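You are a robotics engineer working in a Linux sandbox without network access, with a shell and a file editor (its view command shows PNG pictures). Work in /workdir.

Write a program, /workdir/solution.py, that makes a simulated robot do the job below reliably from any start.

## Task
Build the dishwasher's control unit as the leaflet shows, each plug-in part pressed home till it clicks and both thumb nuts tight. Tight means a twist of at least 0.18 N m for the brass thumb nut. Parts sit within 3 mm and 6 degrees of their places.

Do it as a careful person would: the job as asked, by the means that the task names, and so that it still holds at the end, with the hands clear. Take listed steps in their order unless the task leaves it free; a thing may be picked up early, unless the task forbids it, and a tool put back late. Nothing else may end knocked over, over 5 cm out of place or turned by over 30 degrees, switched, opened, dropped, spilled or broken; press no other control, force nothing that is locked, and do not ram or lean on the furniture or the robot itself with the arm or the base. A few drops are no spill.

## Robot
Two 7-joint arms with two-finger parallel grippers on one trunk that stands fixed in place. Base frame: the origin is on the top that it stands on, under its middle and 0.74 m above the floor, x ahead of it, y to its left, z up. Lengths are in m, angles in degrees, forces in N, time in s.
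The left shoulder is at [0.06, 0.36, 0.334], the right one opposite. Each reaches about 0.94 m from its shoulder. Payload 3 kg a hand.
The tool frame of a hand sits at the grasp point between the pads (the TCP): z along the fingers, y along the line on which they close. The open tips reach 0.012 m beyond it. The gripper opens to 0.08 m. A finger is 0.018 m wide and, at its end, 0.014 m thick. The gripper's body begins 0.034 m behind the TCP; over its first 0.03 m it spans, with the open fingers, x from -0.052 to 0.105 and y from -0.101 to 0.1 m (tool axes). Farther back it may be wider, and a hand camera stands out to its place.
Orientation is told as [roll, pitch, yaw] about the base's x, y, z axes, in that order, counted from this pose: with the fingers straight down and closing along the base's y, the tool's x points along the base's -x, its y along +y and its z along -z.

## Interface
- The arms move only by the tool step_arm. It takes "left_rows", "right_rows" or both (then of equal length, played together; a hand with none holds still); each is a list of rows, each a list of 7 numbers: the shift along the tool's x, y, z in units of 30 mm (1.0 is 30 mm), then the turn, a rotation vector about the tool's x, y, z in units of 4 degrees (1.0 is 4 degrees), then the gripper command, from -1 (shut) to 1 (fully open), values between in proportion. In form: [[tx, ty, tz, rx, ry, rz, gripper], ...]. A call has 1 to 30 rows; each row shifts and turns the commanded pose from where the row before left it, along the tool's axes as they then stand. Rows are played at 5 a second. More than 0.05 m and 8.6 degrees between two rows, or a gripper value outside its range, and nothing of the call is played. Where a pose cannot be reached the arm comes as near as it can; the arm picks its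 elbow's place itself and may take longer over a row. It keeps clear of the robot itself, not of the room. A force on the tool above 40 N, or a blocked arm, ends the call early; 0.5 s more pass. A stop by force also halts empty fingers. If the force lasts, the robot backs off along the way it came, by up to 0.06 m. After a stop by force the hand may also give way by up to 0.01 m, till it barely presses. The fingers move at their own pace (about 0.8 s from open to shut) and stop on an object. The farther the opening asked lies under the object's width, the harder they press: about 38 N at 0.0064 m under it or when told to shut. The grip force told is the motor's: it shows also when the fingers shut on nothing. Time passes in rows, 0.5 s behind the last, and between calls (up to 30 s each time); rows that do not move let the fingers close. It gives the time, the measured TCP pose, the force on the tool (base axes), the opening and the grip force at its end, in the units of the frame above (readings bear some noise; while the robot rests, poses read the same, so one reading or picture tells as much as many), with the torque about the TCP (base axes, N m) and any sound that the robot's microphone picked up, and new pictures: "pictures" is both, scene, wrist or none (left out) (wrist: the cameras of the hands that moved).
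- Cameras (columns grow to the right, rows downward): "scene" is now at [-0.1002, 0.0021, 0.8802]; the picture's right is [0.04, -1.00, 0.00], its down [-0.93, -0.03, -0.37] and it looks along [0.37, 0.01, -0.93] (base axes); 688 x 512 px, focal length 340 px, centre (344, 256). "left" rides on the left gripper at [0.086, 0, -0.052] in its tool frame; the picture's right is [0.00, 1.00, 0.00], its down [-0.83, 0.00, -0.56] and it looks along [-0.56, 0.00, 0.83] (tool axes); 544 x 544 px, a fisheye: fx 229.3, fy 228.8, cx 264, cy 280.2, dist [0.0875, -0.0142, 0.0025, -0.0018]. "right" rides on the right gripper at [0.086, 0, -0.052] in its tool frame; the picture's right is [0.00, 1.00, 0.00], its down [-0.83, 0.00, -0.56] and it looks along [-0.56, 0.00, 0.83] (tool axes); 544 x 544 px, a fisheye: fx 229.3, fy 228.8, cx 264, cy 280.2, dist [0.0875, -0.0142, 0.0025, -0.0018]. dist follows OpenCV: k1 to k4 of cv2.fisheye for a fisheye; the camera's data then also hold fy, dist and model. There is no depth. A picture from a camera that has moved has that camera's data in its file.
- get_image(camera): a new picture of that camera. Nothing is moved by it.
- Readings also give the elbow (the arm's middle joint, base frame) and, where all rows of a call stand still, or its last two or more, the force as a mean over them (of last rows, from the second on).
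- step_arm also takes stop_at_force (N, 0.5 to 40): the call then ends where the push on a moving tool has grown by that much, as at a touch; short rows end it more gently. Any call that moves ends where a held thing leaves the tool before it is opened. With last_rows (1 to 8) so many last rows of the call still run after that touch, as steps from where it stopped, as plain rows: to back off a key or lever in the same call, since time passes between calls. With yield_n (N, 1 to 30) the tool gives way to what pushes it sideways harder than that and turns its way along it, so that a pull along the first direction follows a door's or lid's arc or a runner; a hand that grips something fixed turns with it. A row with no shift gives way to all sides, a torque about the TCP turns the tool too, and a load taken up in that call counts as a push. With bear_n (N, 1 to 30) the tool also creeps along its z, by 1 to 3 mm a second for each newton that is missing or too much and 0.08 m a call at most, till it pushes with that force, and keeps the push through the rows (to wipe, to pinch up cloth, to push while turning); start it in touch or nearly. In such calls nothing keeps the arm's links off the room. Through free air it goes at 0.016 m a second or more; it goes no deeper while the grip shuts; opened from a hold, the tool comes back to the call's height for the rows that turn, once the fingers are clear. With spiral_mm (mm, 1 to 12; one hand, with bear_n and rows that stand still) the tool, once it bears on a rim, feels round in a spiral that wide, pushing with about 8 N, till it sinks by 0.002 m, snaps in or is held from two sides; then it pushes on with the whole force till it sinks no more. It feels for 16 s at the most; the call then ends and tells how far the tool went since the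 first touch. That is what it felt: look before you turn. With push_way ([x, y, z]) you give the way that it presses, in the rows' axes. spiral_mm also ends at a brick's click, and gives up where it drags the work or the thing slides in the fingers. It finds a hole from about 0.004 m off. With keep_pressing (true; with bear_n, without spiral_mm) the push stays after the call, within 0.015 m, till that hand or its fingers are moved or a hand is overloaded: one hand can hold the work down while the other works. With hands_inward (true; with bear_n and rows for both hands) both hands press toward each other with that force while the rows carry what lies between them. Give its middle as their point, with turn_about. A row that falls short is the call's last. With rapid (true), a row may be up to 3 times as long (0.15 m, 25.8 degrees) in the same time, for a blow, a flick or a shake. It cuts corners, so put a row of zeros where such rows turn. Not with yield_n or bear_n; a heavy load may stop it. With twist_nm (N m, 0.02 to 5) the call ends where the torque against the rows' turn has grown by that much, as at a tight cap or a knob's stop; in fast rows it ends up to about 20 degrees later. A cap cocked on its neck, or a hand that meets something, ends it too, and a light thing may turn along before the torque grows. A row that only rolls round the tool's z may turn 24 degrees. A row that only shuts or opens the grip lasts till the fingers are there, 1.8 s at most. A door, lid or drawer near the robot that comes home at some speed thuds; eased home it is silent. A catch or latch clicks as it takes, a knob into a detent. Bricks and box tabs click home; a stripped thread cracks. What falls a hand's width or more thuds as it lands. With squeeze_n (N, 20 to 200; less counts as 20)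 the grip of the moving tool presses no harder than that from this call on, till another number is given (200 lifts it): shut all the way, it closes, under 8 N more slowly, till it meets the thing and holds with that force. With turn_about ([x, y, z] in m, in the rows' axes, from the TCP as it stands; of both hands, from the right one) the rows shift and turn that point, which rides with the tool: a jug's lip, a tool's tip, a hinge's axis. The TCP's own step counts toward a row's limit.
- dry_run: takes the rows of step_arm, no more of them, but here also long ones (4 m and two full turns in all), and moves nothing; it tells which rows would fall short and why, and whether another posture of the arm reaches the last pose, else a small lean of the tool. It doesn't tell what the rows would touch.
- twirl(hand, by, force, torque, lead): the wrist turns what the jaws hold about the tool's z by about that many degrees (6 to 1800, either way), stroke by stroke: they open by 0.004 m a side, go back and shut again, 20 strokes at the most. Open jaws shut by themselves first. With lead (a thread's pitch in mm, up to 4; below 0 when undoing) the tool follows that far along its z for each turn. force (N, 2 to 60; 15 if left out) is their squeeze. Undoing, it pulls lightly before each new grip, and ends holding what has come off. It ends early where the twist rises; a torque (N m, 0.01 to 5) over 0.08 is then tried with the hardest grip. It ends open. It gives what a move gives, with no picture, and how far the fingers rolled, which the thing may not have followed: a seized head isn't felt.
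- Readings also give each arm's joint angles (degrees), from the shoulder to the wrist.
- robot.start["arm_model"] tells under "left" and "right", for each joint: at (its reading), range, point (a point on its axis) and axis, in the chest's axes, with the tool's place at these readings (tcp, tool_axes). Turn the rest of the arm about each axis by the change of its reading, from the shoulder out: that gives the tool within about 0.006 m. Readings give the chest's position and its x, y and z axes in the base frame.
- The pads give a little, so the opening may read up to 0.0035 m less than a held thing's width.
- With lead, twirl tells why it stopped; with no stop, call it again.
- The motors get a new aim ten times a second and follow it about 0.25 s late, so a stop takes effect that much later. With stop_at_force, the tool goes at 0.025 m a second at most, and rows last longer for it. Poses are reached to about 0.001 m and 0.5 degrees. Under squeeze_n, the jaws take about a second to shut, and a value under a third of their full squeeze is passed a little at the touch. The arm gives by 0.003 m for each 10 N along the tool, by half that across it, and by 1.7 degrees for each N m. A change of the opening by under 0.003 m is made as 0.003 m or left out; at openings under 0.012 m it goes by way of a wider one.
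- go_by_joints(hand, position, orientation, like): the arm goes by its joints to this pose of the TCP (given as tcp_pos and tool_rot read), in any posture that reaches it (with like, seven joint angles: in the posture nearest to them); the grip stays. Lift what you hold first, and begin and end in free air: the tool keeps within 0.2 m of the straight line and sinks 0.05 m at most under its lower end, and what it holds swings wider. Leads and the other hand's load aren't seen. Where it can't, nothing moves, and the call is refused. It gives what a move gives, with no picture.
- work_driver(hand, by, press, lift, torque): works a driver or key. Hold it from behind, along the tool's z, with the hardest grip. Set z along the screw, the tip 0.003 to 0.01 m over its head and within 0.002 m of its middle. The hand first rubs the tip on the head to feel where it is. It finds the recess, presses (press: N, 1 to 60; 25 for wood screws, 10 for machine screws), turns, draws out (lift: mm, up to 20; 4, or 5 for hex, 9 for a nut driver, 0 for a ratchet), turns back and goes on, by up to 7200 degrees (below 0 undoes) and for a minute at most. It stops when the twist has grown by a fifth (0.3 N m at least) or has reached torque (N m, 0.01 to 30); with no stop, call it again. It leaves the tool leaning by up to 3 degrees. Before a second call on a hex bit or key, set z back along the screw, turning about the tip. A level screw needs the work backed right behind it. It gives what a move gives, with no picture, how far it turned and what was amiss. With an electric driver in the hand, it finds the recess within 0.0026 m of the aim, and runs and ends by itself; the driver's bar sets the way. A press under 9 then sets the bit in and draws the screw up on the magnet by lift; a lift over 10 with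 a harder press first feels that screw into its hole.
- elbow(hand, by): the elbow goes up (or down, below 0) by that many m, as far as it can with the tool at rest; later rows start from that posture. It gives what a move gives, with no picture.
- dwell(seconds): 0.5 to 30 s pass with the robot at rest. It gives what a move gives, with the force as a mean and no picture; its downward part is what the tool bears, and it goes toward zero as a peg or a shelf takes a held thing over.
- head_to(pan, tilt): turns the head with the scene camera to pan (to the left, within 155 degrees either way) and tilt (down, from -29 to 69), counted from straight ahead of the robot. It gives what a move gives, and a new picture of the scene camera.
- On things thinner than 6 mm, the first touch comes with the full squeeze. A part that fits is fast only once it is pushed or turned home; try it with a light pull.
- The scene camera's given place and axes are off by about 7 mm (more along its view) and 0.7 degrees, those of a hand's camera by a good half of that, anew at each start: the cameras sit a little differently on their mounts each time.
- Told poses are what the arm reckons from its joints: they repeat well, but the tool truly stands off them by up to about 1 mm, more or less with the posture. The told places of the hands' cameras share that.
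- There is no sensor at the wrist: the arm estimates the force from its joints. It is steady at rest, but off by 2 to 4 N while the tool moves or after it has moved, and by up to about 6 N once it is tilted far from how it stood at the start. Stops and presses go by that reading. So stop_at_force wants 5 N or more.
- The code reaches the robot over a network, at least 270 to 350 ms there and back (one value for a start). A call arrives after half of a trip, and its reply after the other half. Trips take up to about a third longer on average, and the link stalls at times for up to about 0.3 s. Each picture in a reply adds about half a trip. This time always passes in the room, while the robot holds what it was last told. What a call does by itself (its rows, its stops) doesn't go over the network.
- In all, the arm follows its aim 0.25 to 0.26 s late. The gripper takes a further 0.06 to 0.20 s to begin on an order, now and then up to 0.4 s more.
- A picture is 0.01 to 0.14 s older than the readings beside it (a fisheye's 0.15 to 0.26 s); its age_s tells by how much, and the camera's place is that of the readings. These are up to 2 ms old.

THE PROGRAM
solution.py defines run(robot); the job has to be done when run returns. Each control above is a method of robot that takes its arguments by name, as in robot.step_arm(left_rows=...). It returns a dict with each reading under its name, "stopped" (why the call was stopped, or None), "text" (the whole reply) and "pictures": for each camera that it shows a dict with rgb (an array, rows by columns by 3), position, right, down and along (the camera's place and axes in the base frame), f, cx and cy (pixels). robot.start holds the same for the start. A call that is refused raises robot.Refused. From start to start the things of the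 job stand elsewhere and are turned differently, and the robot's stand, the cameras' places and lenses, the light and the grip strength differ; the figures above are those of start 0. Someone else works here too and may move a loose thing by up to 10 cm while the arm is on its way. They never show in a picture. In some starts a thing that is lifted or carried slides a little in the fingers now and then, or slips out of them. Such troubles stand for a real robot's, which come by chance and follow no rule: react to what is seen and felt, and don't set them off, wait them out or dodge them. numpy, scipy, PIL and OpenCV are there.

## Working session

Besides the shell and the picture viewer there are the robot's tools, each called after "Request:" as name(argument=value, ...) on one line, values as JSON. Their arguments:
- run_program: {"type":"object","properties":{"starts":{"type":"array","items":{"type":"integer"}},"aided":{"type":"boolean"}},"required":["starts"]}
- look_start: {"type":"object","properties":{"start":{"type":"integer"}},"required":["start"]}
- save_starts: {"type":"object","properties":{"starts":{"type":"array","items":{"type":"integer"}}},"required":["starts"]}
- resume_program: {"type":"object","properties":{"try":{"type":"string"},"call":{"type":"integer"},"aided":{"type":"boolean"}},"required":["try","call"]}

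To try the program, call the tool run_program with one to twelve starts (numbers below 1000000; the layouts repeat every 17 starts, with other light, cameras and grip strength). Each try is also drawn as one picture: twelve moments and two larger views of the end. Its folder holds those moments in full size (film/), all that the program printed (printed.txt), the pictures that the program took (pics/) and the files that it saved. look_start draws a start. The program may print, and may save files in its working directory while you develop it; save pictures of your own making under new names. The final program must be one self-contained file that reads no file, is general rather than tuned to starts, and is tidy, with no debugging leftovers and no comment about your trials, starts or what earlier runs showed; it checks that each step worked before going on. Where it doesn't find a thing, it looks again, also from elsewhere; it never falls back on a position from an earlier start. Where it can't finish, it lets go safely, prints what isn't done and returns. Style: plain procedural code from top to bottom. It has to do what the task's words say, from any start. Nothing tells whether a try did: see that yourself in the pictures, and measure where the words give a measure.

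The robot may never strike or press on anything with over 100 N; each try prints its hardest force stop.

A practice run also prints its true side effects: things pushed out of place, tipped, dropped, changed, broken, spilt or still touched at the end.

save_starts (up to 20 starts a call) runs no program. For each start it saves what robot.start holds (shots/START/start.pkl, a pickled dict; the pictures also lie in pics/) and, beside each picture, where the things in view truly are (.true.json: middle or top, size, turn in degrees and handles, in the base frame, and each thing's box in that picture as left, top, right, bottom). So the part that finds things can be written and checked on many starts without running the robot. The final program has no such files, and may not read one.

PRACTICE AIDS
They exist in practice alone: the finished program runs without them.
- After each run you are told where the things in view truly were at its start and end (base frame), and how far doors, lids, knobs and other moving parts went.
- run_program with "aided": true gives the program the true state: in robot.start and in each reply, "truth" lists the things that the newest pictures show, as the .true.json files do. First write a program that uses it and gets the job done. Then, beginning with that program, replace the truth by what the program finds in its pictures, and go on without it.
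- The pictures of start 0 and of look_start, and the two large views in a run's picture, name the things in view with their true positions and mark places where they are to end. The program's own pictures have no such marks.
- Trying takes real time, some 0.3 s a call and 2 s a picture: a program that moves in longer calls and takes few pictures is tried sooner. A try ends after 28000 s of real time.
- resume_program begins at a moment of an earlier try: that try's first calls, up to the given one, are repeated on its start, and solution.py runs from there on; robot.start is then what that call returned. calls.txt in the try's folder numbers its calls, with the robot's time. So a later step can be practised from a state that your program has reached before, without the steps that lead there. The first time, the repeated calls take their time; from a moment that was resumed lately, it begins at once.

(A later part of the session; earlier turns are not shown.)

```bash
cd /workdir && cat src/50_pictures.py src/55_board.py src/60_parts.py
```

```text
# ---------------------------------------------------------------- pictures

LENS_RADIUS = 262
MASK_STEP = 4


def take_picture(hand):
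    """A picture of a hand's camera, with the robot's shape at that moment."""
    shot = world["robot"].get_image(camera=hand)["pictures"][hand]
    return picture_from(shot, hand, {side: joints(side) for side in HANDS}, opening(hand))


def picture_from(shot, hand, postures_, width):
    u, _, vt = np.linalg.svd(np.array([shot["right"], shot["down"], shot["along"]]).T)
    arms = np.r_[arm_solids(hand, postures_[hand])[:-5], whole_arm(OTHER[hand], postures_[OTHER[hand]])]
    own = placed(np.r_[PALM[:2], fingers(width)], *frames(hand, postures_[hand])[6])
    light = np.log(cv2.GaussianBlur(np.asarray(shot["rgb"], np.float32), (0, 0), 0.6) + 8)
    return dict(hand=hand, place=np.array(shot["position"]), axes=u @ vt, light=light, robot=np.r_[arms, own],
                focus=np.array([shot["f"], shot["fy"]]), centre=np.array([shot["cx"], shot["cy"]]),
                lens=np.r_[shot["dist"][::-1], 1.0])


def camera(picture, mount=None):
    """The camera's place and axes, corrected for how it sits on its mount (mm and degrees)."""
    mount = world["mount"][picture["hand"]] if mount is None else mount
    return picture["place"] + picture["axes"] @ mount[:3] * MM, picture["axes"] @ spin(mount[3:])


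def project(picture, points, mount=None):
    eye, axes = camera(picture, mount)
    v = (points - eye) @ axes
    r = np.hypot(v[..., 0], v[..., 1]) + 1e-12
    angle = np.minimum(np.arctan2(r, v[..., 2]), 1.6)
    scale = angle * np.polyval(picture["lens"], angle * angle) / r
    return picture["centre"] + picture["focus"] * v[..., :2] * scale[..., None]


def sample(image, pixels):
    """The image's values at pixels given in an array of any shape."""
    flat = pixels.reshape(-1, 2).astype(np.float32)
    rows = np.resize(flat, (len(flat) // 512 + 1, 512, 2))
    values = cv2.remap(image, rows, None, cv2.INTER_LINEAR).reshape((-1,) + image.shape[2:])
    return values[:len(flat)].reshape(pixels.shape[:-1] + image.shape[2:])


def open_view(picture):
    """An image that is 1 where neither the robot nor the leaflet hides the table."""
    if picture.get("screens") != len(screens()):
        height, width = picture["light"].shape[:2]
        pixels = lattice(np.arange(1.5, height, MASK_STEP), np.arange(1.5, width, MASK_STEP))[:, ::-1]
        v = (pixels - picture["centre"]) / picture["focus"]
        angles = np.linspace(0, 1.6, 200)
        angle = np.interp(norm(v), angles * np.polyval(picture["lens"], angles * angles), angles)
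        eye, axes = camera(picture)
        rays = np.c_[v * (np.sin(angle) / norm(v))[:, None], np.cos(angle)] @ axes.T
        ends = eye + rays * ((eye[2] - 0.005) / np.maximum(-rays[:, 2], 0.1))[:, None]
        free = ~hidden(eye, ends, np.r_[picture["robot"], screens()])
        free &= norm(pixels - np.array([width, height]) / 2) < LENS_RADIUS
        free = cv2.erode(free.reshape(height // MASK_STEP, -1).astype(np.float32), np.ones((3, 3)))
        picture.update(open=cv2.resize(free, (width, height)), screens=len(screens()))
    return picture["open"]


def sees(picture, points):
    return sample(open_view(picture), project(picture, points)) > 0.5


def blur(image, sigma):
    return cv2.GaussianBlur(image, (0, 0), sigma)


def weighted_median(values, weights):
    """Along the first axis."""
    order = values.argsort(0)
    total = np.take_along_axis(np.broadcast_to(weights, values.shape), order, 0).cumsum(0)
    middle = (total < total[-1] / 2).sum(0, keepdims=True)
    return np.take_along_axis(values, np.take_along_axis(order, middle, 0), 0)[0]


def best_of(score, start, steps, rounds):
    """Climbs from start to the best nearby values, in steps that shrink."""
    offsets = lattice(*[[0, -1, 1] if step else [0] for step in steps]) * steps
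    best, shrunk = np.array(start, float), 0
    for _ in range(4 * rounds):
        scores = score(best + offsets / 2 ** shrunk)
        best = best + offsets[scores.argmax()] / 2 ** shrunk
        shrunk += scores.argmax() == 0
        if shrunk == rounds:
            break
    return best, scores.max()


def spread(spots, points):
    """Points of a thing's own frame in the base frame, for each of its spots (x, y, yaw)."""
    return points @ turn(2, spots[:, 2]).transpose(0, 2, 1) + (spots * [1, 1, 0])[:, None]


# ---------------------------------------------------------------- finding the board and the leaflet

# Bright dots on the board, in mm: its vias, and the four contacts in each socket.
VIAS = [(13.0, 64.9), (9.4, 58.8), (75.3, 64.5), (57.4, 40.4), (53.9, 25.8), (-64.0, 34.3), (-40.3, 33.7),
        (-28.7, 30.4), (-94.0, 28.4), (-43.2, 20.6), (-19.1, 23.0), (18.1, 23.6), (-47.7, 9.7), (-57.6, 5.7),
        (-96.1, 3.5), (-3.8, 4.8), (57.1, -3.1), (47.8, -7.0), (2.4, -23.1), (39.7, -29.4), (-19.0, -33.1),
        (10.8, -42.5), (3.3, -48.0), (-62.5, -49.5), (46.9, -54.3), (41.5, -57.9), (41.3, -63.0), (44.2, -68.6),
        (97.6, -37.1), (100.0, -50.1), (-74.6, -28.8)]
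CONTACTS = {"buzzer": (3.2, 3.4), "capacitor": (4.0, 4.4), "program module": (3.4, 10.8), "small relay": (4.4, 6.9),
            "heater relay": (6.2, 7.9), "yellow fuse": (2.8, 6.8), "red fuse": (2.8, 6.8),
            "blue jumper": (3.2, 5.4), "white jumper": (3.2, 5.4)}
DOTS = np.array([(u, v, BOARD_TOP / MM) for u, v in VIAS + [
    (u + du, v + dv) for kind, (a, b) in CONTACTS.items() for u, v in KINDS[kind]["seats"]
    for du in (-a, a) for dv in (-b, b)]]) * MM
WORK_AREA = ((-0.26, 0.78), (-0.7, 0.7))


def table_grid(area, step, height):
    xs, ys = np.arange(*area[0], step), np.arange(*area[1], step)
    return lattice(xs, ys, [height]).reshape(len(xs), len(ys), 3)


def sharpness(picture, points):
    """How much a picture counts at these points: more where it is near and looks down steeply."""
    way = camera(picture)[0] - points
    return sees(picture, points) * way[..., 2] / norm(way) ** 3


def green_patch(pictures):
    """Where the green circuit board lies, but for a half turn; None if it isn't seen."""
    step = 3 * MM
    grid = table_grid(WORK_AREA, step, BOARD_TOP)
    colours = np.array([sample(picture["light"], project(picture, grid)) for picture in pictures])
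    weights = np.array([sharpness(picture, grid) for picture in pictures])
    green = weighted_median(colours[..., 1] - colours[..., ::2].max(-1), weights) * weights.any(0)
    green = np.clip(green - np.median(green[green > -0.1]), 0, 0.3).astype(np.float32)
    middle = grid.reshape(-1, 3)[blur(green, 0.06 / step).argmax()] * [1, 1, 0]
    inside = lattice(np.linspace(-0.111, 0.111, 24), np.linspace(-0.076, 0.076, 18), [0])
    border = inside[(abs(inside[:, :2]) > [0.11, 0.075]).any(1)]

    def contrast(spots):
        inner, outer = (sample(green, (spread(spots, border * scale) - grid[0, 0])[..., 1::-1] / step)
                        for scale in ([1, 1, 1], [1.07, 1.11, 1]))
        return (inner - outer).mean(1)

    spots = middle + lattice(np.arange(-0.04, 0.041, 0.005), np.arange(-0.04, 0.041, 0.005), np.arange(0, 180, 3.0))
    spot, score = best_of(contrast, spots[contrast(spots).argmax()], [0.003, 0.003, 1.5], 2)
    return spot if score > 0.07 else None


def find_dots(picture, spot, reach, slack):
    """Matches the board's dots, first as a whole within reach, then each within slack.

    Gives how well they match, which of them were found, and their pixels."""
    step = 0.4 * MM
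    grid = table_grid([(-size - 2 * reach - slack, size + 2 * reach + slack) for size in (0.105, 0.075)], step, BOARD_TOP)
    places = spread(spot[None], grid.reshape(-1, 3)).reshape(grid.shape)
    flat = sample(picture["light"], project(picture, places))[..., 0]
    bright = blur(flat, 2.2) - blur(flat, 4.0)
    capped = np.clip(bright, -0.05, 0.08)
    dots = spread(spot[None], DOTS)[0]
    shown = np.flatnonzero(sees(picture, dots) & ~hidden(camera(picture)[0], dots, opaque_parts()))
    far, near, warps = round(reach / step), round(slack / step) + 1, int(reach / 0.003)
    best, cells = -np.inf, None
    for stretch, twist in 0.012 * lattice(*[np.arange(-warps, warps + 1)] * 2):
        warped = DOTS[shown, :2] @ [[1 + stretch, twist], [-twist, 1 + stretch]]
        centres = np.round((warped - grid[0, 0, :2]) / step).astype(int)
        votes = sum((capped[i - far:i + far + 1, j - far:j + far + 1] for i, j in centres), np.zeros((1, 1)))
        if votes.max() > best:
            best, cells = votes.max(), centres + np.unravel_index(votes.argmax(), votes.shape) - far
    found, points = [], []
    for k, (a, b) in zip(shown, cells):
        w = bright[a - near:a + near + 1, b - near:b + near + 1]
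        i, j = np.unravel_index(w.argmax(), w.shape)
        if 0 < min(i, j) and max(i, j) < 2 * near and w[i, j] > 0.03:
            fine = [(v[0] - v[2]) / (2 * (v[0] + v[2] - 2 * v[1]) - 1e-9)
                    for v in (w[i - 1:i + 2, j], w[i, j - 1:j + 2])]
            found.append(k)
            points.append(grid[a + i - near, b + j - near] + np.r_[fine, 0] * step)
    return best, np.array(found, int), project(picture, spread(spot[None], np.reshape(points, (-1, 3)))[0])


def right_way_round(pictures, spot):
    return max((spot, spot + [0, 0, 180]), key=lambda s: sum(find_dots(p, s, 0.016, 0.001)[0] for p in pictures))


def calibrate(pictures, spot):
    """Finds together where the board lies and how both cameras sit. Tells whether the dots agree."""
    spot = right_way_round(pictures[::2], spot)
    x = np.r_[world["mount"]["left"], world["mount"]["right"], spot / [MM, MM, 1]]
    for reach, slack, scale in ((0.018, 0.002, 1.0), (0.006, 0.002, 0.6), (0.002, 0.0012, 0.4)):
        matches = [find_dots(picture, spot, reach, slack)[1:] for picture in pictures]

        def misses(x):
            dots = spread(x[None, 12:] * [MM, MM, 1], DOTS)[0]
            return np.concatenate([(project(p, dots[k], x[6 * HANDS.index(p["hand"]):][:6]) - pixels).ravel()
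                                   for p, (k, pixels) in zip(pictures, matches)] + [x[:12] * 0.05])

        fit = least_squares(misses, x, loss="cauchy", f_scale=scale, max_nfev=30)
        x, spot = fit.x, fit.x[12:] * [MM, MM, 1]
        world["mount"] = {"left": x[:6], "right": x[6:12]}
    world["board"] = spot
    return np.mean(abs(fit.fun) < 1) > 0.7 and len(fit.fun) > 40 * len(pictures)


def locate_board(picture, spot, reach=0.004):
    """The board's spot as this one picture shows it near the given one, or None."""
    for slack in (0.002, 0.0012):
        _, k, pixels = find_dots(picture, spot, reach, slack)
        if len(k) < 10:
            return None
        fit = least_squares(lambda x: (project(picture, spread(x[None] * [MM, MM, 1], DOTS[k])[0]) - pixels).ravel(),
                            spot / [MM, MM, 1], loss="cauchy", f_scale=0.7)
        spot, reach = fit.x * [MM, MM, 1], 0.001
    good = (norm(fit.fun.reshape(-1, 2)) < 1.3).sum()
    return spot if good >= max(9, 0.55 * len(k)) else None


def find_leaflet(pictures):
    """Where the leaflet stands: its white margin has to be brighter than what lies just outside."""
    length, width = LEAFLET_SIZE
    along, across = np.linspace(0.08, 0.92, 7), np.linspace(-0.44, 0.44, 8)

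    def outline(gap):
        flat = [(a * length, s * (width / 2 + gap)) for a in along for s in (-1, 1)]
        flat += [(x, a * width) for a in across for x in (-gap, length + gap)]
        return np.c_[flat, np.zeros(len(flat))] @ turn(1, -LEAFLET_SLOPE).T

    def contrast(spots, gap):
        inner, outer, total = spread(spots, outline(-gap)), spread(spots, outline(gap)), 0
        front = apply(turn(2, spots[:, 2]) @ turn(1, -LEAFLET_SLOPE), UP)
        for picture in pictures:
            grey, a, b = picture["light"][..., 1], project(picture, inner), project(picture, outer)
            facing = np.einsum("ni,ni->n", camera(picture)[0] - spots * [1, 1, 0], front) > 0.05
            rise = np.clip(sample(grey, a) - sample(grey, b), -0.4, 0.4)
            total = total + facing * (rise * sample(open_view(picture), a) * sample(open_view(picture), b)).sum(1)
        return total

    ranges, bearings, yaws = lattice(np.arange(0.3, 0.7, 0.014), np.arange(-70, 70, 1.8), np.arange(-45, 46, 4.5)).T
    spots = np.c_[ranges * np.cos(np.radians(bearings)), ranges * np.sin(np.radians(bearings)), bearings + yaws]
    rough = [best_of(lambda s: contrast(s, 0.007), spot, [0.006, 0.006, 2], 2)
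             for spot in spots[np.argsort(-contrast(spots, 0.016))[:12]]]
    spot, score = best_of(lambda s: contrast(s, 0.003), max(rough, key=lambda r: r[1])[0], [0.002, 0.002, 0.5], 2)
    return spot if score > 15 else None


# ---------------------------------------------------------------- finding the parts

# The ways a part can rest, by which of its axes is upright.
RESTS = {"standing": EYE, "lying": turn(1, 90), "on edge": turn(0, 90)}


def outline(kind, eyes):
    """Short stretches of a body's edges in its own frame, as seen from each eye.

    Gives their middles, their half lengths as vectors and whether they are in sight."""
    half = size_of(kind) / 2
    if KINDS[kind]["round"]:
        bearing = np.arctan2(eyes[:, 1:2], eyes[:, :1])
        grazing = np.arccos(np.minimum(half[0] / np.maximum(norm(eyes[:, :2]), 1e-6), 1))[:, None]
        rim, side = np.tile(np.arange(12) * np.pi / 6, 2), np.repeat([-1, 1], 3)
        angle = bearing + np.c_[np.broadcast_to(rim, (len(eyes), 24)), side * grazing]
        level = np.r_[np.repeat([-1, 1], 12), np.tile([-2 / 3, 0, 2 / 3], 2)]
        radial = np.stack([np.cos(angle), np.sin(angle), 0 * angle], -1)
        stretch = np.cross(UP, radial) * half[0] * np.pi / 12
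        stretch[:, 24:] = UP * half[2] / 3
        shown = (level[:24] * eyes[:, 2:] > half[2]) | (np.cos(rim) > np.cos(grazing))
        return radial * half[0] + level[:, None] * half[2] * UP, stretch, np.c_[shown, np.tile(grazing > 0, 6)]
    edges = [(np.roll([t, a, b], i), EYE[i]) for i in range(3) for a in (-1, 1) for b in (-1, 1) for t in (-0.6, 0, 0.6)]
    middles, ways = np.array(edges).transpose(1, 0, 2)
    shown = ((middles * eyes[:, None] > half) & (abs(middles) == 1)).any(-1)
    return middles * half, ways * half * 0.3, shown


def edge_evidence(kind, p, R, picture, blur_px=1.0):
    """For each pose: how strongly the picture shows the part's edges, summed and as a mean."""
    eye = camera(picture)[0]
    middles, stretches, shown = outline(kind, np.einsum("nji,nj->ni", R, eye - p))
    keep = shown.any(0)
    middles = p[:, None] + middles[..., keep, :] @ R.transpose(0, 2, 1)
    centre = project(picture, middles)
    along = project(picture, middles + stretches[..., keep, :] @ R.transpose(0, 2, 1)) - centre
    length = norm(along) + 1e-6
    across = along[..., ::-1] * [blur_px, -blur_px] / length[..., None]
    rise = sum(sample(picture["light"], centre + t * along + across) - sample(picture["light"], centre + t * along - across)
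               for t in (-0.5, 0.5)) / 2
    weight = shown[:, keep] * length * sample(open_view(picture), centre)
    total = (np.log1p(norm(rise) / 0.12) * weight).sum(1)
    return total, weight.sum(1)


def tint(picture, p, R, half):
    """The colour of what fills this box, against the table round it (log of the ratio)."""
    inside = p + (lattice(*[[-0.6, 0, 0.6]] * 3) * half) @ R.T
    ring = p * [1, 1, 0] + apply(turn(2, np.arange(0, 360, 9)), [norm(half) + 0.016, 0, 0])
    inside, ring = inside[sees(picture, inside)], ring[sees(picture, ring)]
    if len(inside) < 14 or len(ring) < 10:
        return None
    body, table = (sample(picture["light"], project(picture, points)) for points in (inside, ring))
    split = np.array([[1, -1, 0], [0, -1, 1], [1 / 3, 1 / 3, 1 / 3]]).T
    return np.median(body @ split, 0) - np.median(table @ split, 0)


def edge_map(pictures, grid):
    """Sharp edges on which the pictures agree in this level, as vectors of twice their angle."""
    total, weights = 0, 0
    for picture in pictures:
        flat = sample(picture["light"], project(picture, grid))
        fine = blur(flat, 0.7) - blur(flat, 3)
        gx, gy = (cv2.Sobel(fine, -1, *way, scale=1 / 8) for way in ((0, 1), (1, 0)))
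        xx, xy, yy = (np.einsum("ijk,ijk->ij", a, b) for a, b in ((gx, gx), (gx, gy), (gy, gy)))
        weight = cv2.resize(sharpness(picture, grid[::3, ::3]), xx.shape[::-1])
        total, weights = total + np.dstack([xx - yy, 2 * xy]) * (weight / (xx + yy + 0.03 ** 2))[..., None], weights + weight
    return (total / (weights[..., None] + 1.5)).astype(np.float32)


def likely_spots(kind, rest, pictures, area, maps):
    """The spots where the outline of the part's upper face shows best, each with how well."""
    step = 2 * MM
    half = abs(RESTS[rest]) @ size_of(kind) / 2
    upright_round = KINDS[kind]["round"] and rest == "standing"
    level = round(half[2] * (1 if KINDS[kind]["round"] and not upright_round else 2) / 0.007) * 0.007
    grid = table_grid(area, step, level)
    if level not in maps:
        maps[level] = edge_map(pictures, grid)
    edges = maps[level]
    angles = np.repeat([0, 90, 180, 270], 4) + np.tile([-33, -11, 11, 33], 4)
    rim = apply(turn(2, angles), [1, 0, 0])
    if not upright_round:
        angles, rim = np.repeat([0, 90, 180, 270], 4), rim / abs(rim).max(1)[:, None]
    best, yaws = np.zeros(edges.shape[:2], np.float32), np.zeros(edges.shape[:2])
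    for yaw in [0] if upright_round else range(0, 180, 12):
        sides = np.zeros((4,) + best.shape, np.float32)
        for k, (point, angle) in enumerate(zip(rim * half @ turn(2, yaw).T / step, np.radians(2 * (angles + yaw)))):
            across = edges @ np.float32([np.cos(angle), np.sin(angle)])
            sides[k // 4] += cv2.warpAffine(across, np.array([[1, 0, -point[1]], [0, 1, -point[0]]]), best.shape[::-1])
        score = np.sqrt(np.maximum(sides / 4, 0)).mean(0) ** 2
        yaws[score > best], best = yaw, np.maximum(best, score)
    peaks = (best == cv2.dilate(best, np.ones((11, 11)))) & (best > 0.08)
    spots = np.c_[grid[peaks][:, :2], yaws[peaks], best[peaks]][np.argsort(-best[peaks])]
    return spots[distances(np.c_[spots[:, :2], 0 * spots[:, 0]] + 0.005 * UP, np.r_[STAND, furnishings()]).min(1) > 0.002]


def resting(kind, rest, spots):
    """The poses of a part that rests on the table in this way at each spot."""
    height = (abs(rest) @ size_of(kind))[2] / 2 + PLATE[2] * (kind == "guard")
    return np.c_[spots[:, :2], np.full(len(spots), height)], turn(2, spots[:, 2]) @ rest


def clearest(pictures, p, count):
    weights = np.array([sharpness(picture, p[None])[0] for picture in pictures])
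    return [pictures[i] for i in np.argsort(-weights)[:count] if weights[i] > 0.25 * weights.max()]


def colour_miss(kind, p, R, pictures):
    """How far the colour there is from the part's, in units of its usual scatter."""
    tints = [t for t in (tint(picture, p, R, size_of(kind) / 2) for picture in pictures) if t is not None]
    usual = np.array(KINDS[kind]["tint"])
    scatter = np.r_[np.full(2, 0.07 + 0.16 * norm(usual[:2])), 0.6 if kind == "buzzer" else 0.35]
    return norm((np.median(tints, 0) - usual) / scatter) if tints else 9.0


def fit_spot(kind, rest, spot, pictures, reach=0.003):
    """Shifts and turns a resting part till its edges fit best. Gives the spot and their mean strength."""
    def strength(spots, blur_px=1.0):
        sums, lengths = np.sum([edge_evidence(kind, *resting(kind, rest, spots), picture, blur_px)
                                for picture in pictures], 0)
        return sums / (lengths + 5)

    turning = 0 if KINDS[kind]["round"] and abs(rest[2, 2]) > 0.5 else 1
    shifts = np.arange(-reach, reach + 1e-6, 0.0015)
    spots = spot + lattice(shifts, shifts, np.arange(-8, 9, 4) if turning else [0])
    return best_of(strength, spots[strength(spots, 1.6).argmax()], [0.0006, 0.0006, 2 * turning], 3)


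def top_evidence(kind, p, R, picture, others):
    """How well the picture shows the place of the part's top, and how much it looks like the top (0 to 1)."""
    mark, half = KINDS[kind]["mark"], size_of(kind) / 2
    rows = np.linspace(-0.4, 0.4, 5) * half[0] * (not mark["proud"] and not KINDS[kind]["round"])
    on, left, right = (p + lattice(rows, np.multiply(places, MM), [half[2] + mark["proud"] * MM]) @ R.T for places in (
        np.r_[mark["on"], np.negative(mark["on"])], mark["off"], np.negative(mark["off"])))
    eye = camera(picture)[0]
    way = eye - on.mean(0)
    quality = (0.7 if mark["proud"] else way @ R[:, 2] / norm(way)) / norm(way)
    body = placed(shape_of(kind)[:1 if mark["proud"] else 0], p, R)
    if not sees(picture, on).all() or hidden(eye, on, np.r_[others, body]).any():
        return 0.0, 0.0
    shifts = np.array([-1, 0, 1])[:, None, None] * MM * R[:, 1]
    on, left, right = (sample(picture["light"], project(picture, points + shifts)).mean(1) @ mark["gain"]
                       for points in (on, left, right))
    return np.clip((quality - 1.7) / 2, 0, 1), mark["base"] + (on - np.maximum(left, right)).max()


def spot_of(part):
    """A part's pose as a spot on the table and the way it rests there."""
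    return np.r_[part["p"][:2], 0], part["R"]


def sightings(kinds, rests, pictures, area):
    """Where parts of these kinds seem to be, the best first, as (merit, kind, p, R)."""
    found, maps = [], {}
    for kind in kinds:
        for rest in rests(kind):
            for *spot, match in likely_spots(kind, rest, pictures, area, maps)[:90 if kind == "capacitor" else 20]:
                (p,), (R,) = resting(kind, RESTS[rest], np.array([spot]))
                best = clearest(pictures, p, 6)
                miss = colour_miss(kind, p, R, best)
                if miss < 3.5 and match + 0.1 * (kind == "capacitor") > 0.2 + 0.04 * miss:
                    spot, strength = fit_spot(kind, RESTS[rest], np.array(spot), best[:4], 0.0045)
                    (p,), (R,) = resting(kind, RESTS[rest], spot[None])
                    found.append((match + 0.4 * strength - 0.1 * miss + 0.2 * (kind == "capacitor"), kind, p, R))
    return sorted((f for f in found if f[0] > 0.8), key=lambda f: -f[0])


def adopt(found, since):
    """Gives the sightings to the parts that are missing, unless something else is known to be there."""
    for merit, kind, p, R in found:
        part = next((part for part in world["parts"] if part["kind"] == kind and part["state"] == "missing"), None)
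        if part is not None and clearance(placed(shape_of(kind, 0), p, R), np.r_[part_solids(), furnishings()]) > -0.007:
            part.update(state="loose", p=p, R=R, margin=3.0, top_known=KINDS[kind]["mark"] is None, since=since)
            part.setdefault("home", p)
            note("found", kind, p, R[:, 2].round(1), round(merit, 2))


def read_top(part, pictures):
    """Settles which way the part's top points, as far as the pictures tell.

    Gives the possible poses, the likeliest first."""
    kind, (spot, rest) = part["kind"], spot_of(part)
    near = [picture for picture in pictures if norm(camera(picture)[0] - part["p"]) < 0.3]
    near = clearest(near, part["p"], 6) if near else []
    others, options = np.r_[part_solids(part), furnishings()], []
    for quarter in (0,) if KINDS[kind]["round"] else (0, 90):
        fitted, strength = fit_spot(kind, rest, spot + [0, 0, quarter], near or clearest(pictures, part["p"], 4))
        alone = [resting(kind, rest, fit_spot(kind, rest, fitted, [picture], 0.0015)[0][None]) for picture in near]
        (p,), (R,) = resting(kind, rest, fitted[None])
        for flip in (EYE, turn(1, 180)):
            seen, likeness = np.reshape([top_evidence(kind, q[0], S[0] @ flip, picture, others)
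                                         for picture, (q, S) in zip(near, alone)], (-1, 2)).T
            marked = seen @ (likeness.clip(0, 1) - 0.5)
            options.append(dict(score=2.5 * strength + marked, marked=marked, seen=seen.sum(), p=p, R=R @ flip))
    options.sort(key=lambda option: -option["score"])
    best, second = options[:2]
    part.update(p=best["p"], R=best["R"], top_known=best["marked"] > 0.3 and best["score"] - second["score"] > 0.35)
    return options
```

```bash
cd /workdir && cat src/65_looking.py src/70_planning.py
```

```text
# ---------------------------------------------------------------- looking round and keeping track

# For the left camera, mirrored for the right: the place looked at (x, y), the yaw and the dip of the view.
SURVEY = ((0.52, 0.42, 0, 80), (0.56, 0.14, 0, 75), (0.36, 0.02, -90, 85), (0.3, 0.25, -45, 88),
          (0.13, 0.08, -110, 85), (-0.02, 0.14, -110, 80), (0.27, 0.47, 60, 85))
# Distance, dip and yaw of the views of the board that show how a camera sits.
BOARD_VIEWS = ((0.26, 85, -45), (0.19, 62, -130), (0.19, 62, -45), (0.19, 62, 40), (0.2, 88, 0))
SIDE = {"left": 1, "right": -1}
NEARBY_YAWS = np.array([0, -15, 15, -30, 30])
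ALL_YAWS = np.arange(0, 360, 30)
AS_DELIVERED = {kind: ["standing"] if kind in ("buzzer", "heater relay", "spacer", "guard", "thumb nut") else ["lying"]
                for kind in KINDS}


def any_rest(kind):
    return ["standing"] if kind == "guard" else list(RESTS)[:2 if KINDS[kind]["round"] else 3]


def loose_parts():
    return [part for part in world["parts"] if part["state"] == "loose"]


def pictures_since(number):
    return [picture for picture in world["pictures"] if picture["number"] >= number]


def in_plain_sight(part, picture):
    corners = part["p"] + (lattice(*[[-0.4, 0.4]] * 3) * size_of(part["kind"])) @ part["R"].T
    others = np.r_[part_solids(part), furnishings(), loads()]
    return sees(picture, corners).all() and not hidden(camera(picture)[0], corners, others).any()


def look(hand):
    """Takes a picture, and marks the parts as missing that it should show but doesn't."""
    picture = take_picture(hand)
    picture["number"] = world["taken"]
    world.update(taken=world["taken"] + 1, pictures=world["pictures"][-29:] + [picture])
    for part in loose_parts():
        if norm(camera(picture)[0] - part["p"]) < 0.33 and in_plain_sight(part, picture):
            spot, rest = spot_of(part)
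            if fit_spot(part["kind"], rest, spot, [picture])[1] < 0.8:
                part["state"] = "missing"
                note("gone", part["kind"], part["p"])
    return picture


def look_at(target, ranges, dips, yaws, hands=HANDS):
    """Takes a camera to where it sees the target, and gives its picture; None if there is no such place."""
    for hand, q in viewpoint(target, ranges, dips, yaws, hands)[:8]:
        if travel(hand, q):
            return look(hand)
    return None


def survey(shift=0.0):
    """Pictures of the whole table from above."""
    first = world["taken"]
    for hand in sorted(HANDS, key=lambda hand: hand != world["active"]):
        for x, y, yaw, dip in SURVEY:
            look_at(np.array([x + shift, SIDE[hand] * (y + shift), 0]), (0.4, 0.43, 0.46), (dip, dip - 10),
                    SIDE[hand] * (yaw + NEARBY_YAWS), (hand,))
    return pictures_since(first)


def look_around(centre, distance, hands=HANDS):
    """Pictures of one place from above and from three sides."""
    first = world["taken"]
    for yaw in (-100, 0, 100):
        look_at(centre * [1, 1, 0], (distance, distance + 0.05), (72, 85, 60), yaw + 1.5 * NEARBY_YAWS, hands)
    return pictures_since(first)


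def set_board(spot):
    """Notes where the board lies, and with it the parts on it."""
    (p0, R0), (p1, R1) = flat_pose(world["board"]), flat_pose(spot)
    for part in world["parts"]:
        if part["state"] == "fitted":
            part.update(p=p1 + R1 @ R0.T @ (part["p"] - p0), R=R1 @ R0.T @ part["R"])
    world["board"] = spot


def find_board_again(hands=HANDS):
    for distance in (0.28, 0.36):
        pictures = look_around(on_board([0, 0, 0]), distance, hands)
        patch = green_patch(pictures) if pictures else None
        if patch is not None:
            patch[2] = world["board"][2] + (patch[2] - world["board"][2] + 90) % 180 - 90
        for start in [world["board"]] + ([] if patch is None else [patch, patch + [0, 0, 180]]):
            for picture in pictures:
                spot = locate_board(picture, start, 0.012)
                if spot is not None:
                    set_board(spot)
                    return True
    return False


def take_stock():
    """Finds the leaflet, the board and the parts, and how the cameras sit. Tells whether it can go on."""
    for shift in (0, 0.04, -0.04):
        first = world["taken"]
        world["leaflet"] = None
        pictures = survey(shift)
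        leaflet = find_leaflet(pictures)
        world.update(leaflet=leaflet, board=np.zeros(3))
        board = None if leaflet is None else green_patch(pictures)
        if board is None:
            continue
        world["board"] = board
        for hand in sorted(HANDS, key=lambda hand: hand != world["active"]):
            for distance, dip, yaw in BOARD_VIEWS:
                look_at(on_board([0, 0, BOARD_TOP]), distance + np.array([0, 0.03, 0.06]),
                        (dip, dip + (10 if dip < 80 else -10)), SIDE[hand] * (yaw + NEARBY_YAWS), (hand,))
        if calibrate(pictures_since(first)[len(pictures):], board):
            world["leaflet"] = None
            again = find_leaflet(pictures)
            world["leaflet"] = leaflet if again is None else again
            adopt(sightings(KINDS, AS_DELIVERED.get, pictures_since(first), WORK_AREA), first)
            return True
    return False


def find_missing(kind=None):
    """Looks for the missing parts round where they were; on the whole table too while one of this kind is needed."""
    def missing():
        return [part for part in world["parts"] if part["state"] == "missing"]

    def needed():
        return missing() if kind is None else not any(part["kind"] == kind for part in loose_parts())

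    for distance in (0.24, 0.3):
        for part in missing():
            if part["state"] == "missing" and "p" in part:
                first = world["taken"]
                pictures = look_around(part["p"], distance)
                area = [(x - 0.6 * distance - 0.03, x + 0.6 * distance + 0.03) for x in part["p"][:2]]
                if pictures:
                    adopt(sightings({part["kind"] for part in missing()}, any_rest, pictures, area), first)
    for shift in (0.03, -0.03):
        if needed():
            first = world["taken"]
            adopt(sightings({part["kind"] for part in missing()}, any_rest, survey(shift), WORK_AREA), first)


def inspect(part):
    """Looks at a part from more sides till it is clear which way its top points."""
    viewed = []
    for _ in range(5):
        options = read_top(part, pictures_since(part["since"]))
        if part["top_known"] or part["state"] != "loose":
            break
        picture = None
        for option in sorted(options, key=lambda option: option["seen"] > 0.8):
            top = option["R"][:, 2]
            if picture is None and top[2] > -0.7 and not any(top @ way > 0.7 for way in viewed):
                viewed.append(top)
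                dips, yaws = ((65, 80), ALL_YAWS) if top[2] > 0.7 else ((42, 52, 62), heading(-top) + 1.5 * NEARBY_YAWS)
                picture = look_at(part["p"], (0.14, 0.17, 0.21), dips, yaws)
        if picture is None or part["state"] != "loose":
            break
    part["top_known"] = True


# ---------------------------------------------------------------- planning grasps

HOVER = 0.065
PAD = lattice(np.linspace(-8, 8, 9), [0], np.linspace(-5, 11, 9)) * MM


def is_upright(part):
    return part["R"][2, 2] > 0.7 or (KINDS[part["kind"]]["mark"] is None and part["R"][2, 2] < -0.7)


def grips(kind, rest, tipping, straight):
    """Ways to hold a part that rests as given, with the fingers closing along y, the best first.

    The part is to be tipped about y by that angle before it is set down.
    Gives their costs and the tool's poses from the part's middle."""
    half = abs(rest) @ size_of(kind) / 2
    upright_round = KINDS[kind]["round"] and abs(rest[2, 2]) > 0.7
    if tipping:
        ways = lattice(np.array([-35, -32, -29]) + 90 * (tipping < 0), np.arange(-18, 19, 1.5), np.arange(-6, 30))
    else:
        ways = lattice([0] if straight else [0, -12, 12, -24, 24, 40], [0] if upright_round else np.arange(-10, 11, 5),
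                       np.arange(-6, 32, 1.5))
    p, R = np.c_[ways[:, 1], 0 * ways[:, 1], ways[:, 2]] * MM, tool(0, ways[:, 0])
    hand, tipped = hand_solids(2 * half[1]), turn(1, tipping)
    over_table = np.minimum(lowest(placed(hand, p, R)) + half[2],
                            lowest(placed(hand, p @ tipped.T, tipped @ R)) + (abs(tipped) @ half)[2])
    face = half.copy()
    if KINDS[kind]["round"] and abs(rest[1, 2]) < 0.7:
        face[0 if upright_round else 2] = 0.005
    pads = p[:, None] + PAD @ R.transpose(0, 2, 1)
    touching = (abs(pads) <= face + 1e-5).all(-1)
    cover = touching.mean(1) / np.minimum(face[::2] / 0.009, 1).prod()
    middle = (pads * touching[..., None]).sum(1) / np.maximum(touching.sum(1), 1)[:, None]
    cost = 4 * np.maximum(0.8 - cover, 0) + 300 * np.maximum(0.003 - over_table, 0)
    cost += 20 * abs(p[:, 0]) if tipping else 80 * abs(p[:, 0]) + 80 * abs(middle[:, 0]) + abs(ways[:, 0]) / 16
    cost += 3 * (half[2] - p[:, 2])
    good = np.flatnonzero((cover > 0.25) & (over_table > 0.0012))
    good = good[clearance(placed(PALM, p[good], R[good]), placed(shape_of(kind), np.zeros(3), rest)) > 0.003]
    good = good[np.argsort(cost[good])][:8 if tipping else 300]
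    return cost[good], p[good], R[good]


def crowding(shape, p, R, fixed, wanted):
    """The cost of the hand's standing at each pose, for how near it comes to things."""
    near = fixed[1:][distances(p[::len(p) // 50 + 1], fixed[1:]).min(0) < 0.2]
    gaps = np.concatenate([clearance(placed(shape, p[i:i + 500], R[i:i + 500]), near) for i in range(0, len(p), 500)])
    return 3 * np.maximum(1 - gaps / wanted, 0) ** 2 + 1000 * (gaps < 0)


def stretch(hand, p, R):
    """A rough cost of tool poses, for how near to the shoulder or how far from it the wrist would be."""
    distance = norm(p - WRIST[2] * R[..., 2] - SHOULDER[hand])
    return 25 * np.maximum(0.36 - distance, 0) + 15 * np.maximum(distance - 0.72, 0)


def is_barred(hand, p, R):
    return any(hand == h and norm(p - q) < 0.012 and norm(spin_of(R.T @ S)) < 14 for h, q, S in world["barred"])


def way_in(hand, p, R, shape, fixed, rise, upward=False):
    """How the tool gets straight down to a pose: the cost, and the posture to start from; or None."""
    low = None if is_barred(hand, p, R) else stance(hand, p, R, fixed)
    slants = [UP] if upward else [UP, -R[:, 2], UP - R[:, 0] * [1, 1, 0], UP + R[:, 0] * [1, 1, 0]]
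    for extra, way in enumerate(slants if low else []):
        line = p + np.linspace(0, rise, 9)[:, None] * way / max(way[2], 0.5)
        gaps = clearance(placed(shape, line, R), fixed[1:])
        if gaps.min() > 0 and gaps[-1] > 0.008:
            high = stance(hand, line[-1], R, fixed, low[0])
            if high and abs(high[0] - low[0]).max() < 32:
                return (low[1] + strain(high[0])) / 3 + 0.3 * extra, high[0]
    return None


def closings(part):
    """The ways the fingers can close on a part: how it rests in the grip's frame, and that frame's yaws."""
    if KINDS[part["kind"]]["round"] and abs(part["R"][2, 2]) > 0.7:
        return [(turn(0, 180 * (part["R"][2, 2] < 0)), np.arange(0, 360, 15))]
    yaws = heading(part["R"][:, abs(part["R"][2]).argmin()]) + np.arange(0, 360, 90)
    return [(turn(2, -yaw) @ part["R"], np.array([yaw])) for yaw in yaws]


def endings(hand, p, R, cost, shape, fixed, rise):
    """The first few of these poses that the tool can be lowered to, as (cost, index, posture above it)."""
    order = np.argsort(cost + stretch(hand, p, R))[:40]
    ways = ((j, way_in(hand, p[j], R[j], shape, fixed, rise, True)) for j in order if cost[j] < 100)
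    return list(itertools.islice(((cost[j] + way[0], j, way[1]) for j, way in ways if way), 10))


def transfers(part, tipping, goals, final):
    """Plans for moving a part to one of the goals, the best first.

    goals(rest) gives rows of x, y, z, yaw and cost for the part as it rests in the grip's frame."""
    kind, plans, bound = part["kind"], [], 100
    for rest, yaws in closings(part):
        width, ending = (abs(rest) @ size_of(kind))[1], turn(1, tipping) @ rest
        onto_side = rest[2, 2] < -0.7 and abs(ending[2, 0]) > 0.7
        if tipping and not (is_upright(dict(part, R=ending)) or onto_side):
            continue
        costs, offsets, tilts = grips(kind, rest, tipping, final and (KINDS[kind]["round"] or kind == "guard"))
        if not len(costs):
            continue
        targets = goals(ending)
        grip, yaw = lattice(np.arange(len(costs)), np.arange(len(yaws))).T
        p, R = part["p"] + apply(turn(2, yaws[yaw]), offsets[grip]), turn(2, yaws[yaw]) @ tilts[grip]
        turned = turn(2, targets[:, 3]) @ turn(1, tipping)
        end_p, end_R = targets[:, :3] + np.einsum("tij,gj->gti", turned, offsets), turned @ tilts[:, None]
        gaps = np.minimum(width + np.array([0.016, 0.008]), FULL_OPENING)
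        letting_go = hand_solids(width + (0.004 if final else 0.01))
        for hand in sorted(HANDS, key=lambda hand: stretch(hand, p, R).min()):
            if stretch(hand, p, R).min() > 3.5 + 2 * (not plans) or stretch(hand, end_p, end_R).min() > 6:
                continue
            fixed = surroundings(hand, skip=part)
            taking = np.array([crowding(hand_solids(gap), p, R, fixed, 0.008) for gap in gaps]) + [[0], [0.8]]
            rough, room, ends = costs[grip] + taking.min(0) + stretch(hand, p, R), None, {}
            if final:
                room = crowding(letting_go, end_p.reshape(-1, 3), end_R.reshape(-1, 3, 3), fixed, 0.004)
                room = room.reshape(len(costs), -1) + targets[:, 4]
                rough += (room + stretch(hand, end_p, end_R)).min(1)[grip]
            tries = collections.Counter()
            for i in np.argsort(rough):
                if rough[i] > bound or tries.total() > 80:
                    break
                g, gap, attitude = grip[i], gaps[taking[:, i].argmin()], R[i].round(2).tobytes()
                if tries[attitude] == 2:
                    continue
                tries[attitude] += 1
                down = way_in(hand, p[i], R[i], hand_solids(gap), fixed, HOVER)
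                if down and g not in ends:
                    cost = room[g] if final else crowding(letting_go, end_p[g], end_R[g], fixed, 0.02) + targets[:, 4]
                    ends[g] = endings(hand, end_p[g], end_R[g], cost, letting_go, fixed, rise_for(kind, final))
                for cost, j, q in ends[g] if down else []:
                    total = costs[g] + taking[:, i].min() + down[0] + cost + abs(q - down[1]).max() / 250
                    total += 0.3 * (hand != world["active"])
                    bound = min(bound, total - (0.3 if final else 0.6))
                    plans.append(dict(
                        cost=total, hand=hand, width=width, gap=gap, final=final, grasp=(p[i], R[i]), before=down[1],
                        load=(kind, -tilts[g].T @ offsets[g], tilts[g].T @ rest), after=q,
                        goal=(targets[j, :3], turn(2, targets[j, 3]) @ ending)))
    return sorted(plans, key=lambda plan: plan["cost"])


def rise_for(kind, final):
    """How far above its goal a part is brought before it is lowered."""
    on_stud = final and kind in ("spacer", "guard", "thumb nut")
    return STUD_TOP + 0.022 - LEVELS.get(kind, BOARD_TOP) if on_stud else HOVER


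def plan_fitting(part, seat):
    kind = part["kind"]
    p, _ = seat_pose(kind, seat)

    def goals(rest):
        yaws = np.arange(0, 360, 15) if KINDS[kind]["round"] else np.array([0, 180]) - heading(rest[:, 0])
        return np.array([[*p, world["board"][2] + yaw, 0] for yaw in yaws])

    return next(iter(transfers(part, 0, goals, True)), None) if is_upright(part) else None


def free_spots(part, seat):
    """Places between the things on the table with room for a part, each with its cost."""
    corners = on_board(lattice([-0.14, 0.14], [-0.085, 0.085], [0]))
    known = np.r_[corners, [[0, 0, 0]], [other["home"] for other in world["parts"] if "home" in other]]
    hull = cv2.convexHull(known[:, :2].astype(np.float32))
    spots = np.r_[[part["p"] * [1, 1, 0]], table_grid(WORK_AREA, 0.025, 0).reshape(-1, 3)]
    spots = spots[[cv2.pointPolygonTest(hull, (float(x), float(y)), True) > -0.005 for x, y, _ in spots]]
    room = distances(spots + 0.01 * UP, np.r_[STAND, furnishings(), part_solids(part)]).min(1)
    spots, room = spots[room > 0.038], room[room > 0.038]
    cost = 2 * norm(spots - part["p"]) + 2 * norm(spots - corners.mean(0)) + 25 * np.maximum(0.075 - room, 0)
    cost += 15 * np.maximum(0.16 - distances(spots + 0.05 * UP, STAND).min(1), 0)
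    above_seat = seat_pose(part["kind"], seat)[0] + 0.08 * UP
    cost += np.min([stretch(hand, spots + 0.08 * UP, DOWNWARD) + stretch(hand, above_seat, DOWNWARD)
                    for hand in HANDS], 0)
    order = np.argsort(cost)[:150]
    return spots[order], cost[order] - cost.min(initial=99)


def plan_staging(part, seat, depth):
    """A plan that sets the part down where it can be fitted from, in at most depth such moves.

    Its entry "onward" is the cost of the moves that follow."""
    spots, costs = free_spots(part, seat)

    def goals(rest):
        i, yaw = lattice(np.arange(len(spots)), ALL_YAWS).T
        return np.c_[spots[i, :2], np.full(len(i), resting(part["kind"], rest, spots[:1])[0][0, 2]), yaw, costs[i]]

    found = []
    for tippings in () if not len(spots) else ([0],) if is_upright(part) else ([90, -90], [0])[:depth]:
        plans = sorted((plan for tipping in tippings for plan in transfers(part, tipping, goals, False)),
                       key=lambda plan: plan["cost"])
        tried = []
        for plan in plans:
            p, R = plan["goal"]
            if len(tried) == 5 or any(norm(p - q) < 0.04 and norm(spin_of(R.T @ S)) < 40 for q, S in tried):
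                continue
            tried.append((p, R))
            was, part["p"], part["R"] = (part["p"], part["R"]), p, R
            onward = plan_fitting(part, seat) if is_upright(part) else depth > 1 and plan_staging(part, seat, depth - 1)
            part["p"], part["R"] = was
            if onward:
                found.append(dict(plan, onward=onward["cost"] + onward.get("onward", -2) + 2))
                if onward["cost"] < 3.5 or len(found) == 3:
                    break
        if found and min(plan["cost"] for plan in found) < 7:
            break
    return min(found, key=lambda plan: plan["cost"] + plan["onward"], default=None)


def plan_move(part, seat):
    """The next move for a part: to its seat if that goes well enough, else to a better place on the table."""
    direct = plan_fitting(part, seat)
    if direct and direct["cost"] < 4.5:
        return direct
    staged = plan_staging(part, seat, 2) or plan_staging(part, seat, 3)
    return direct if direct and not (staged and staged["onward"] < direct["cost"] - 2) else staged
```

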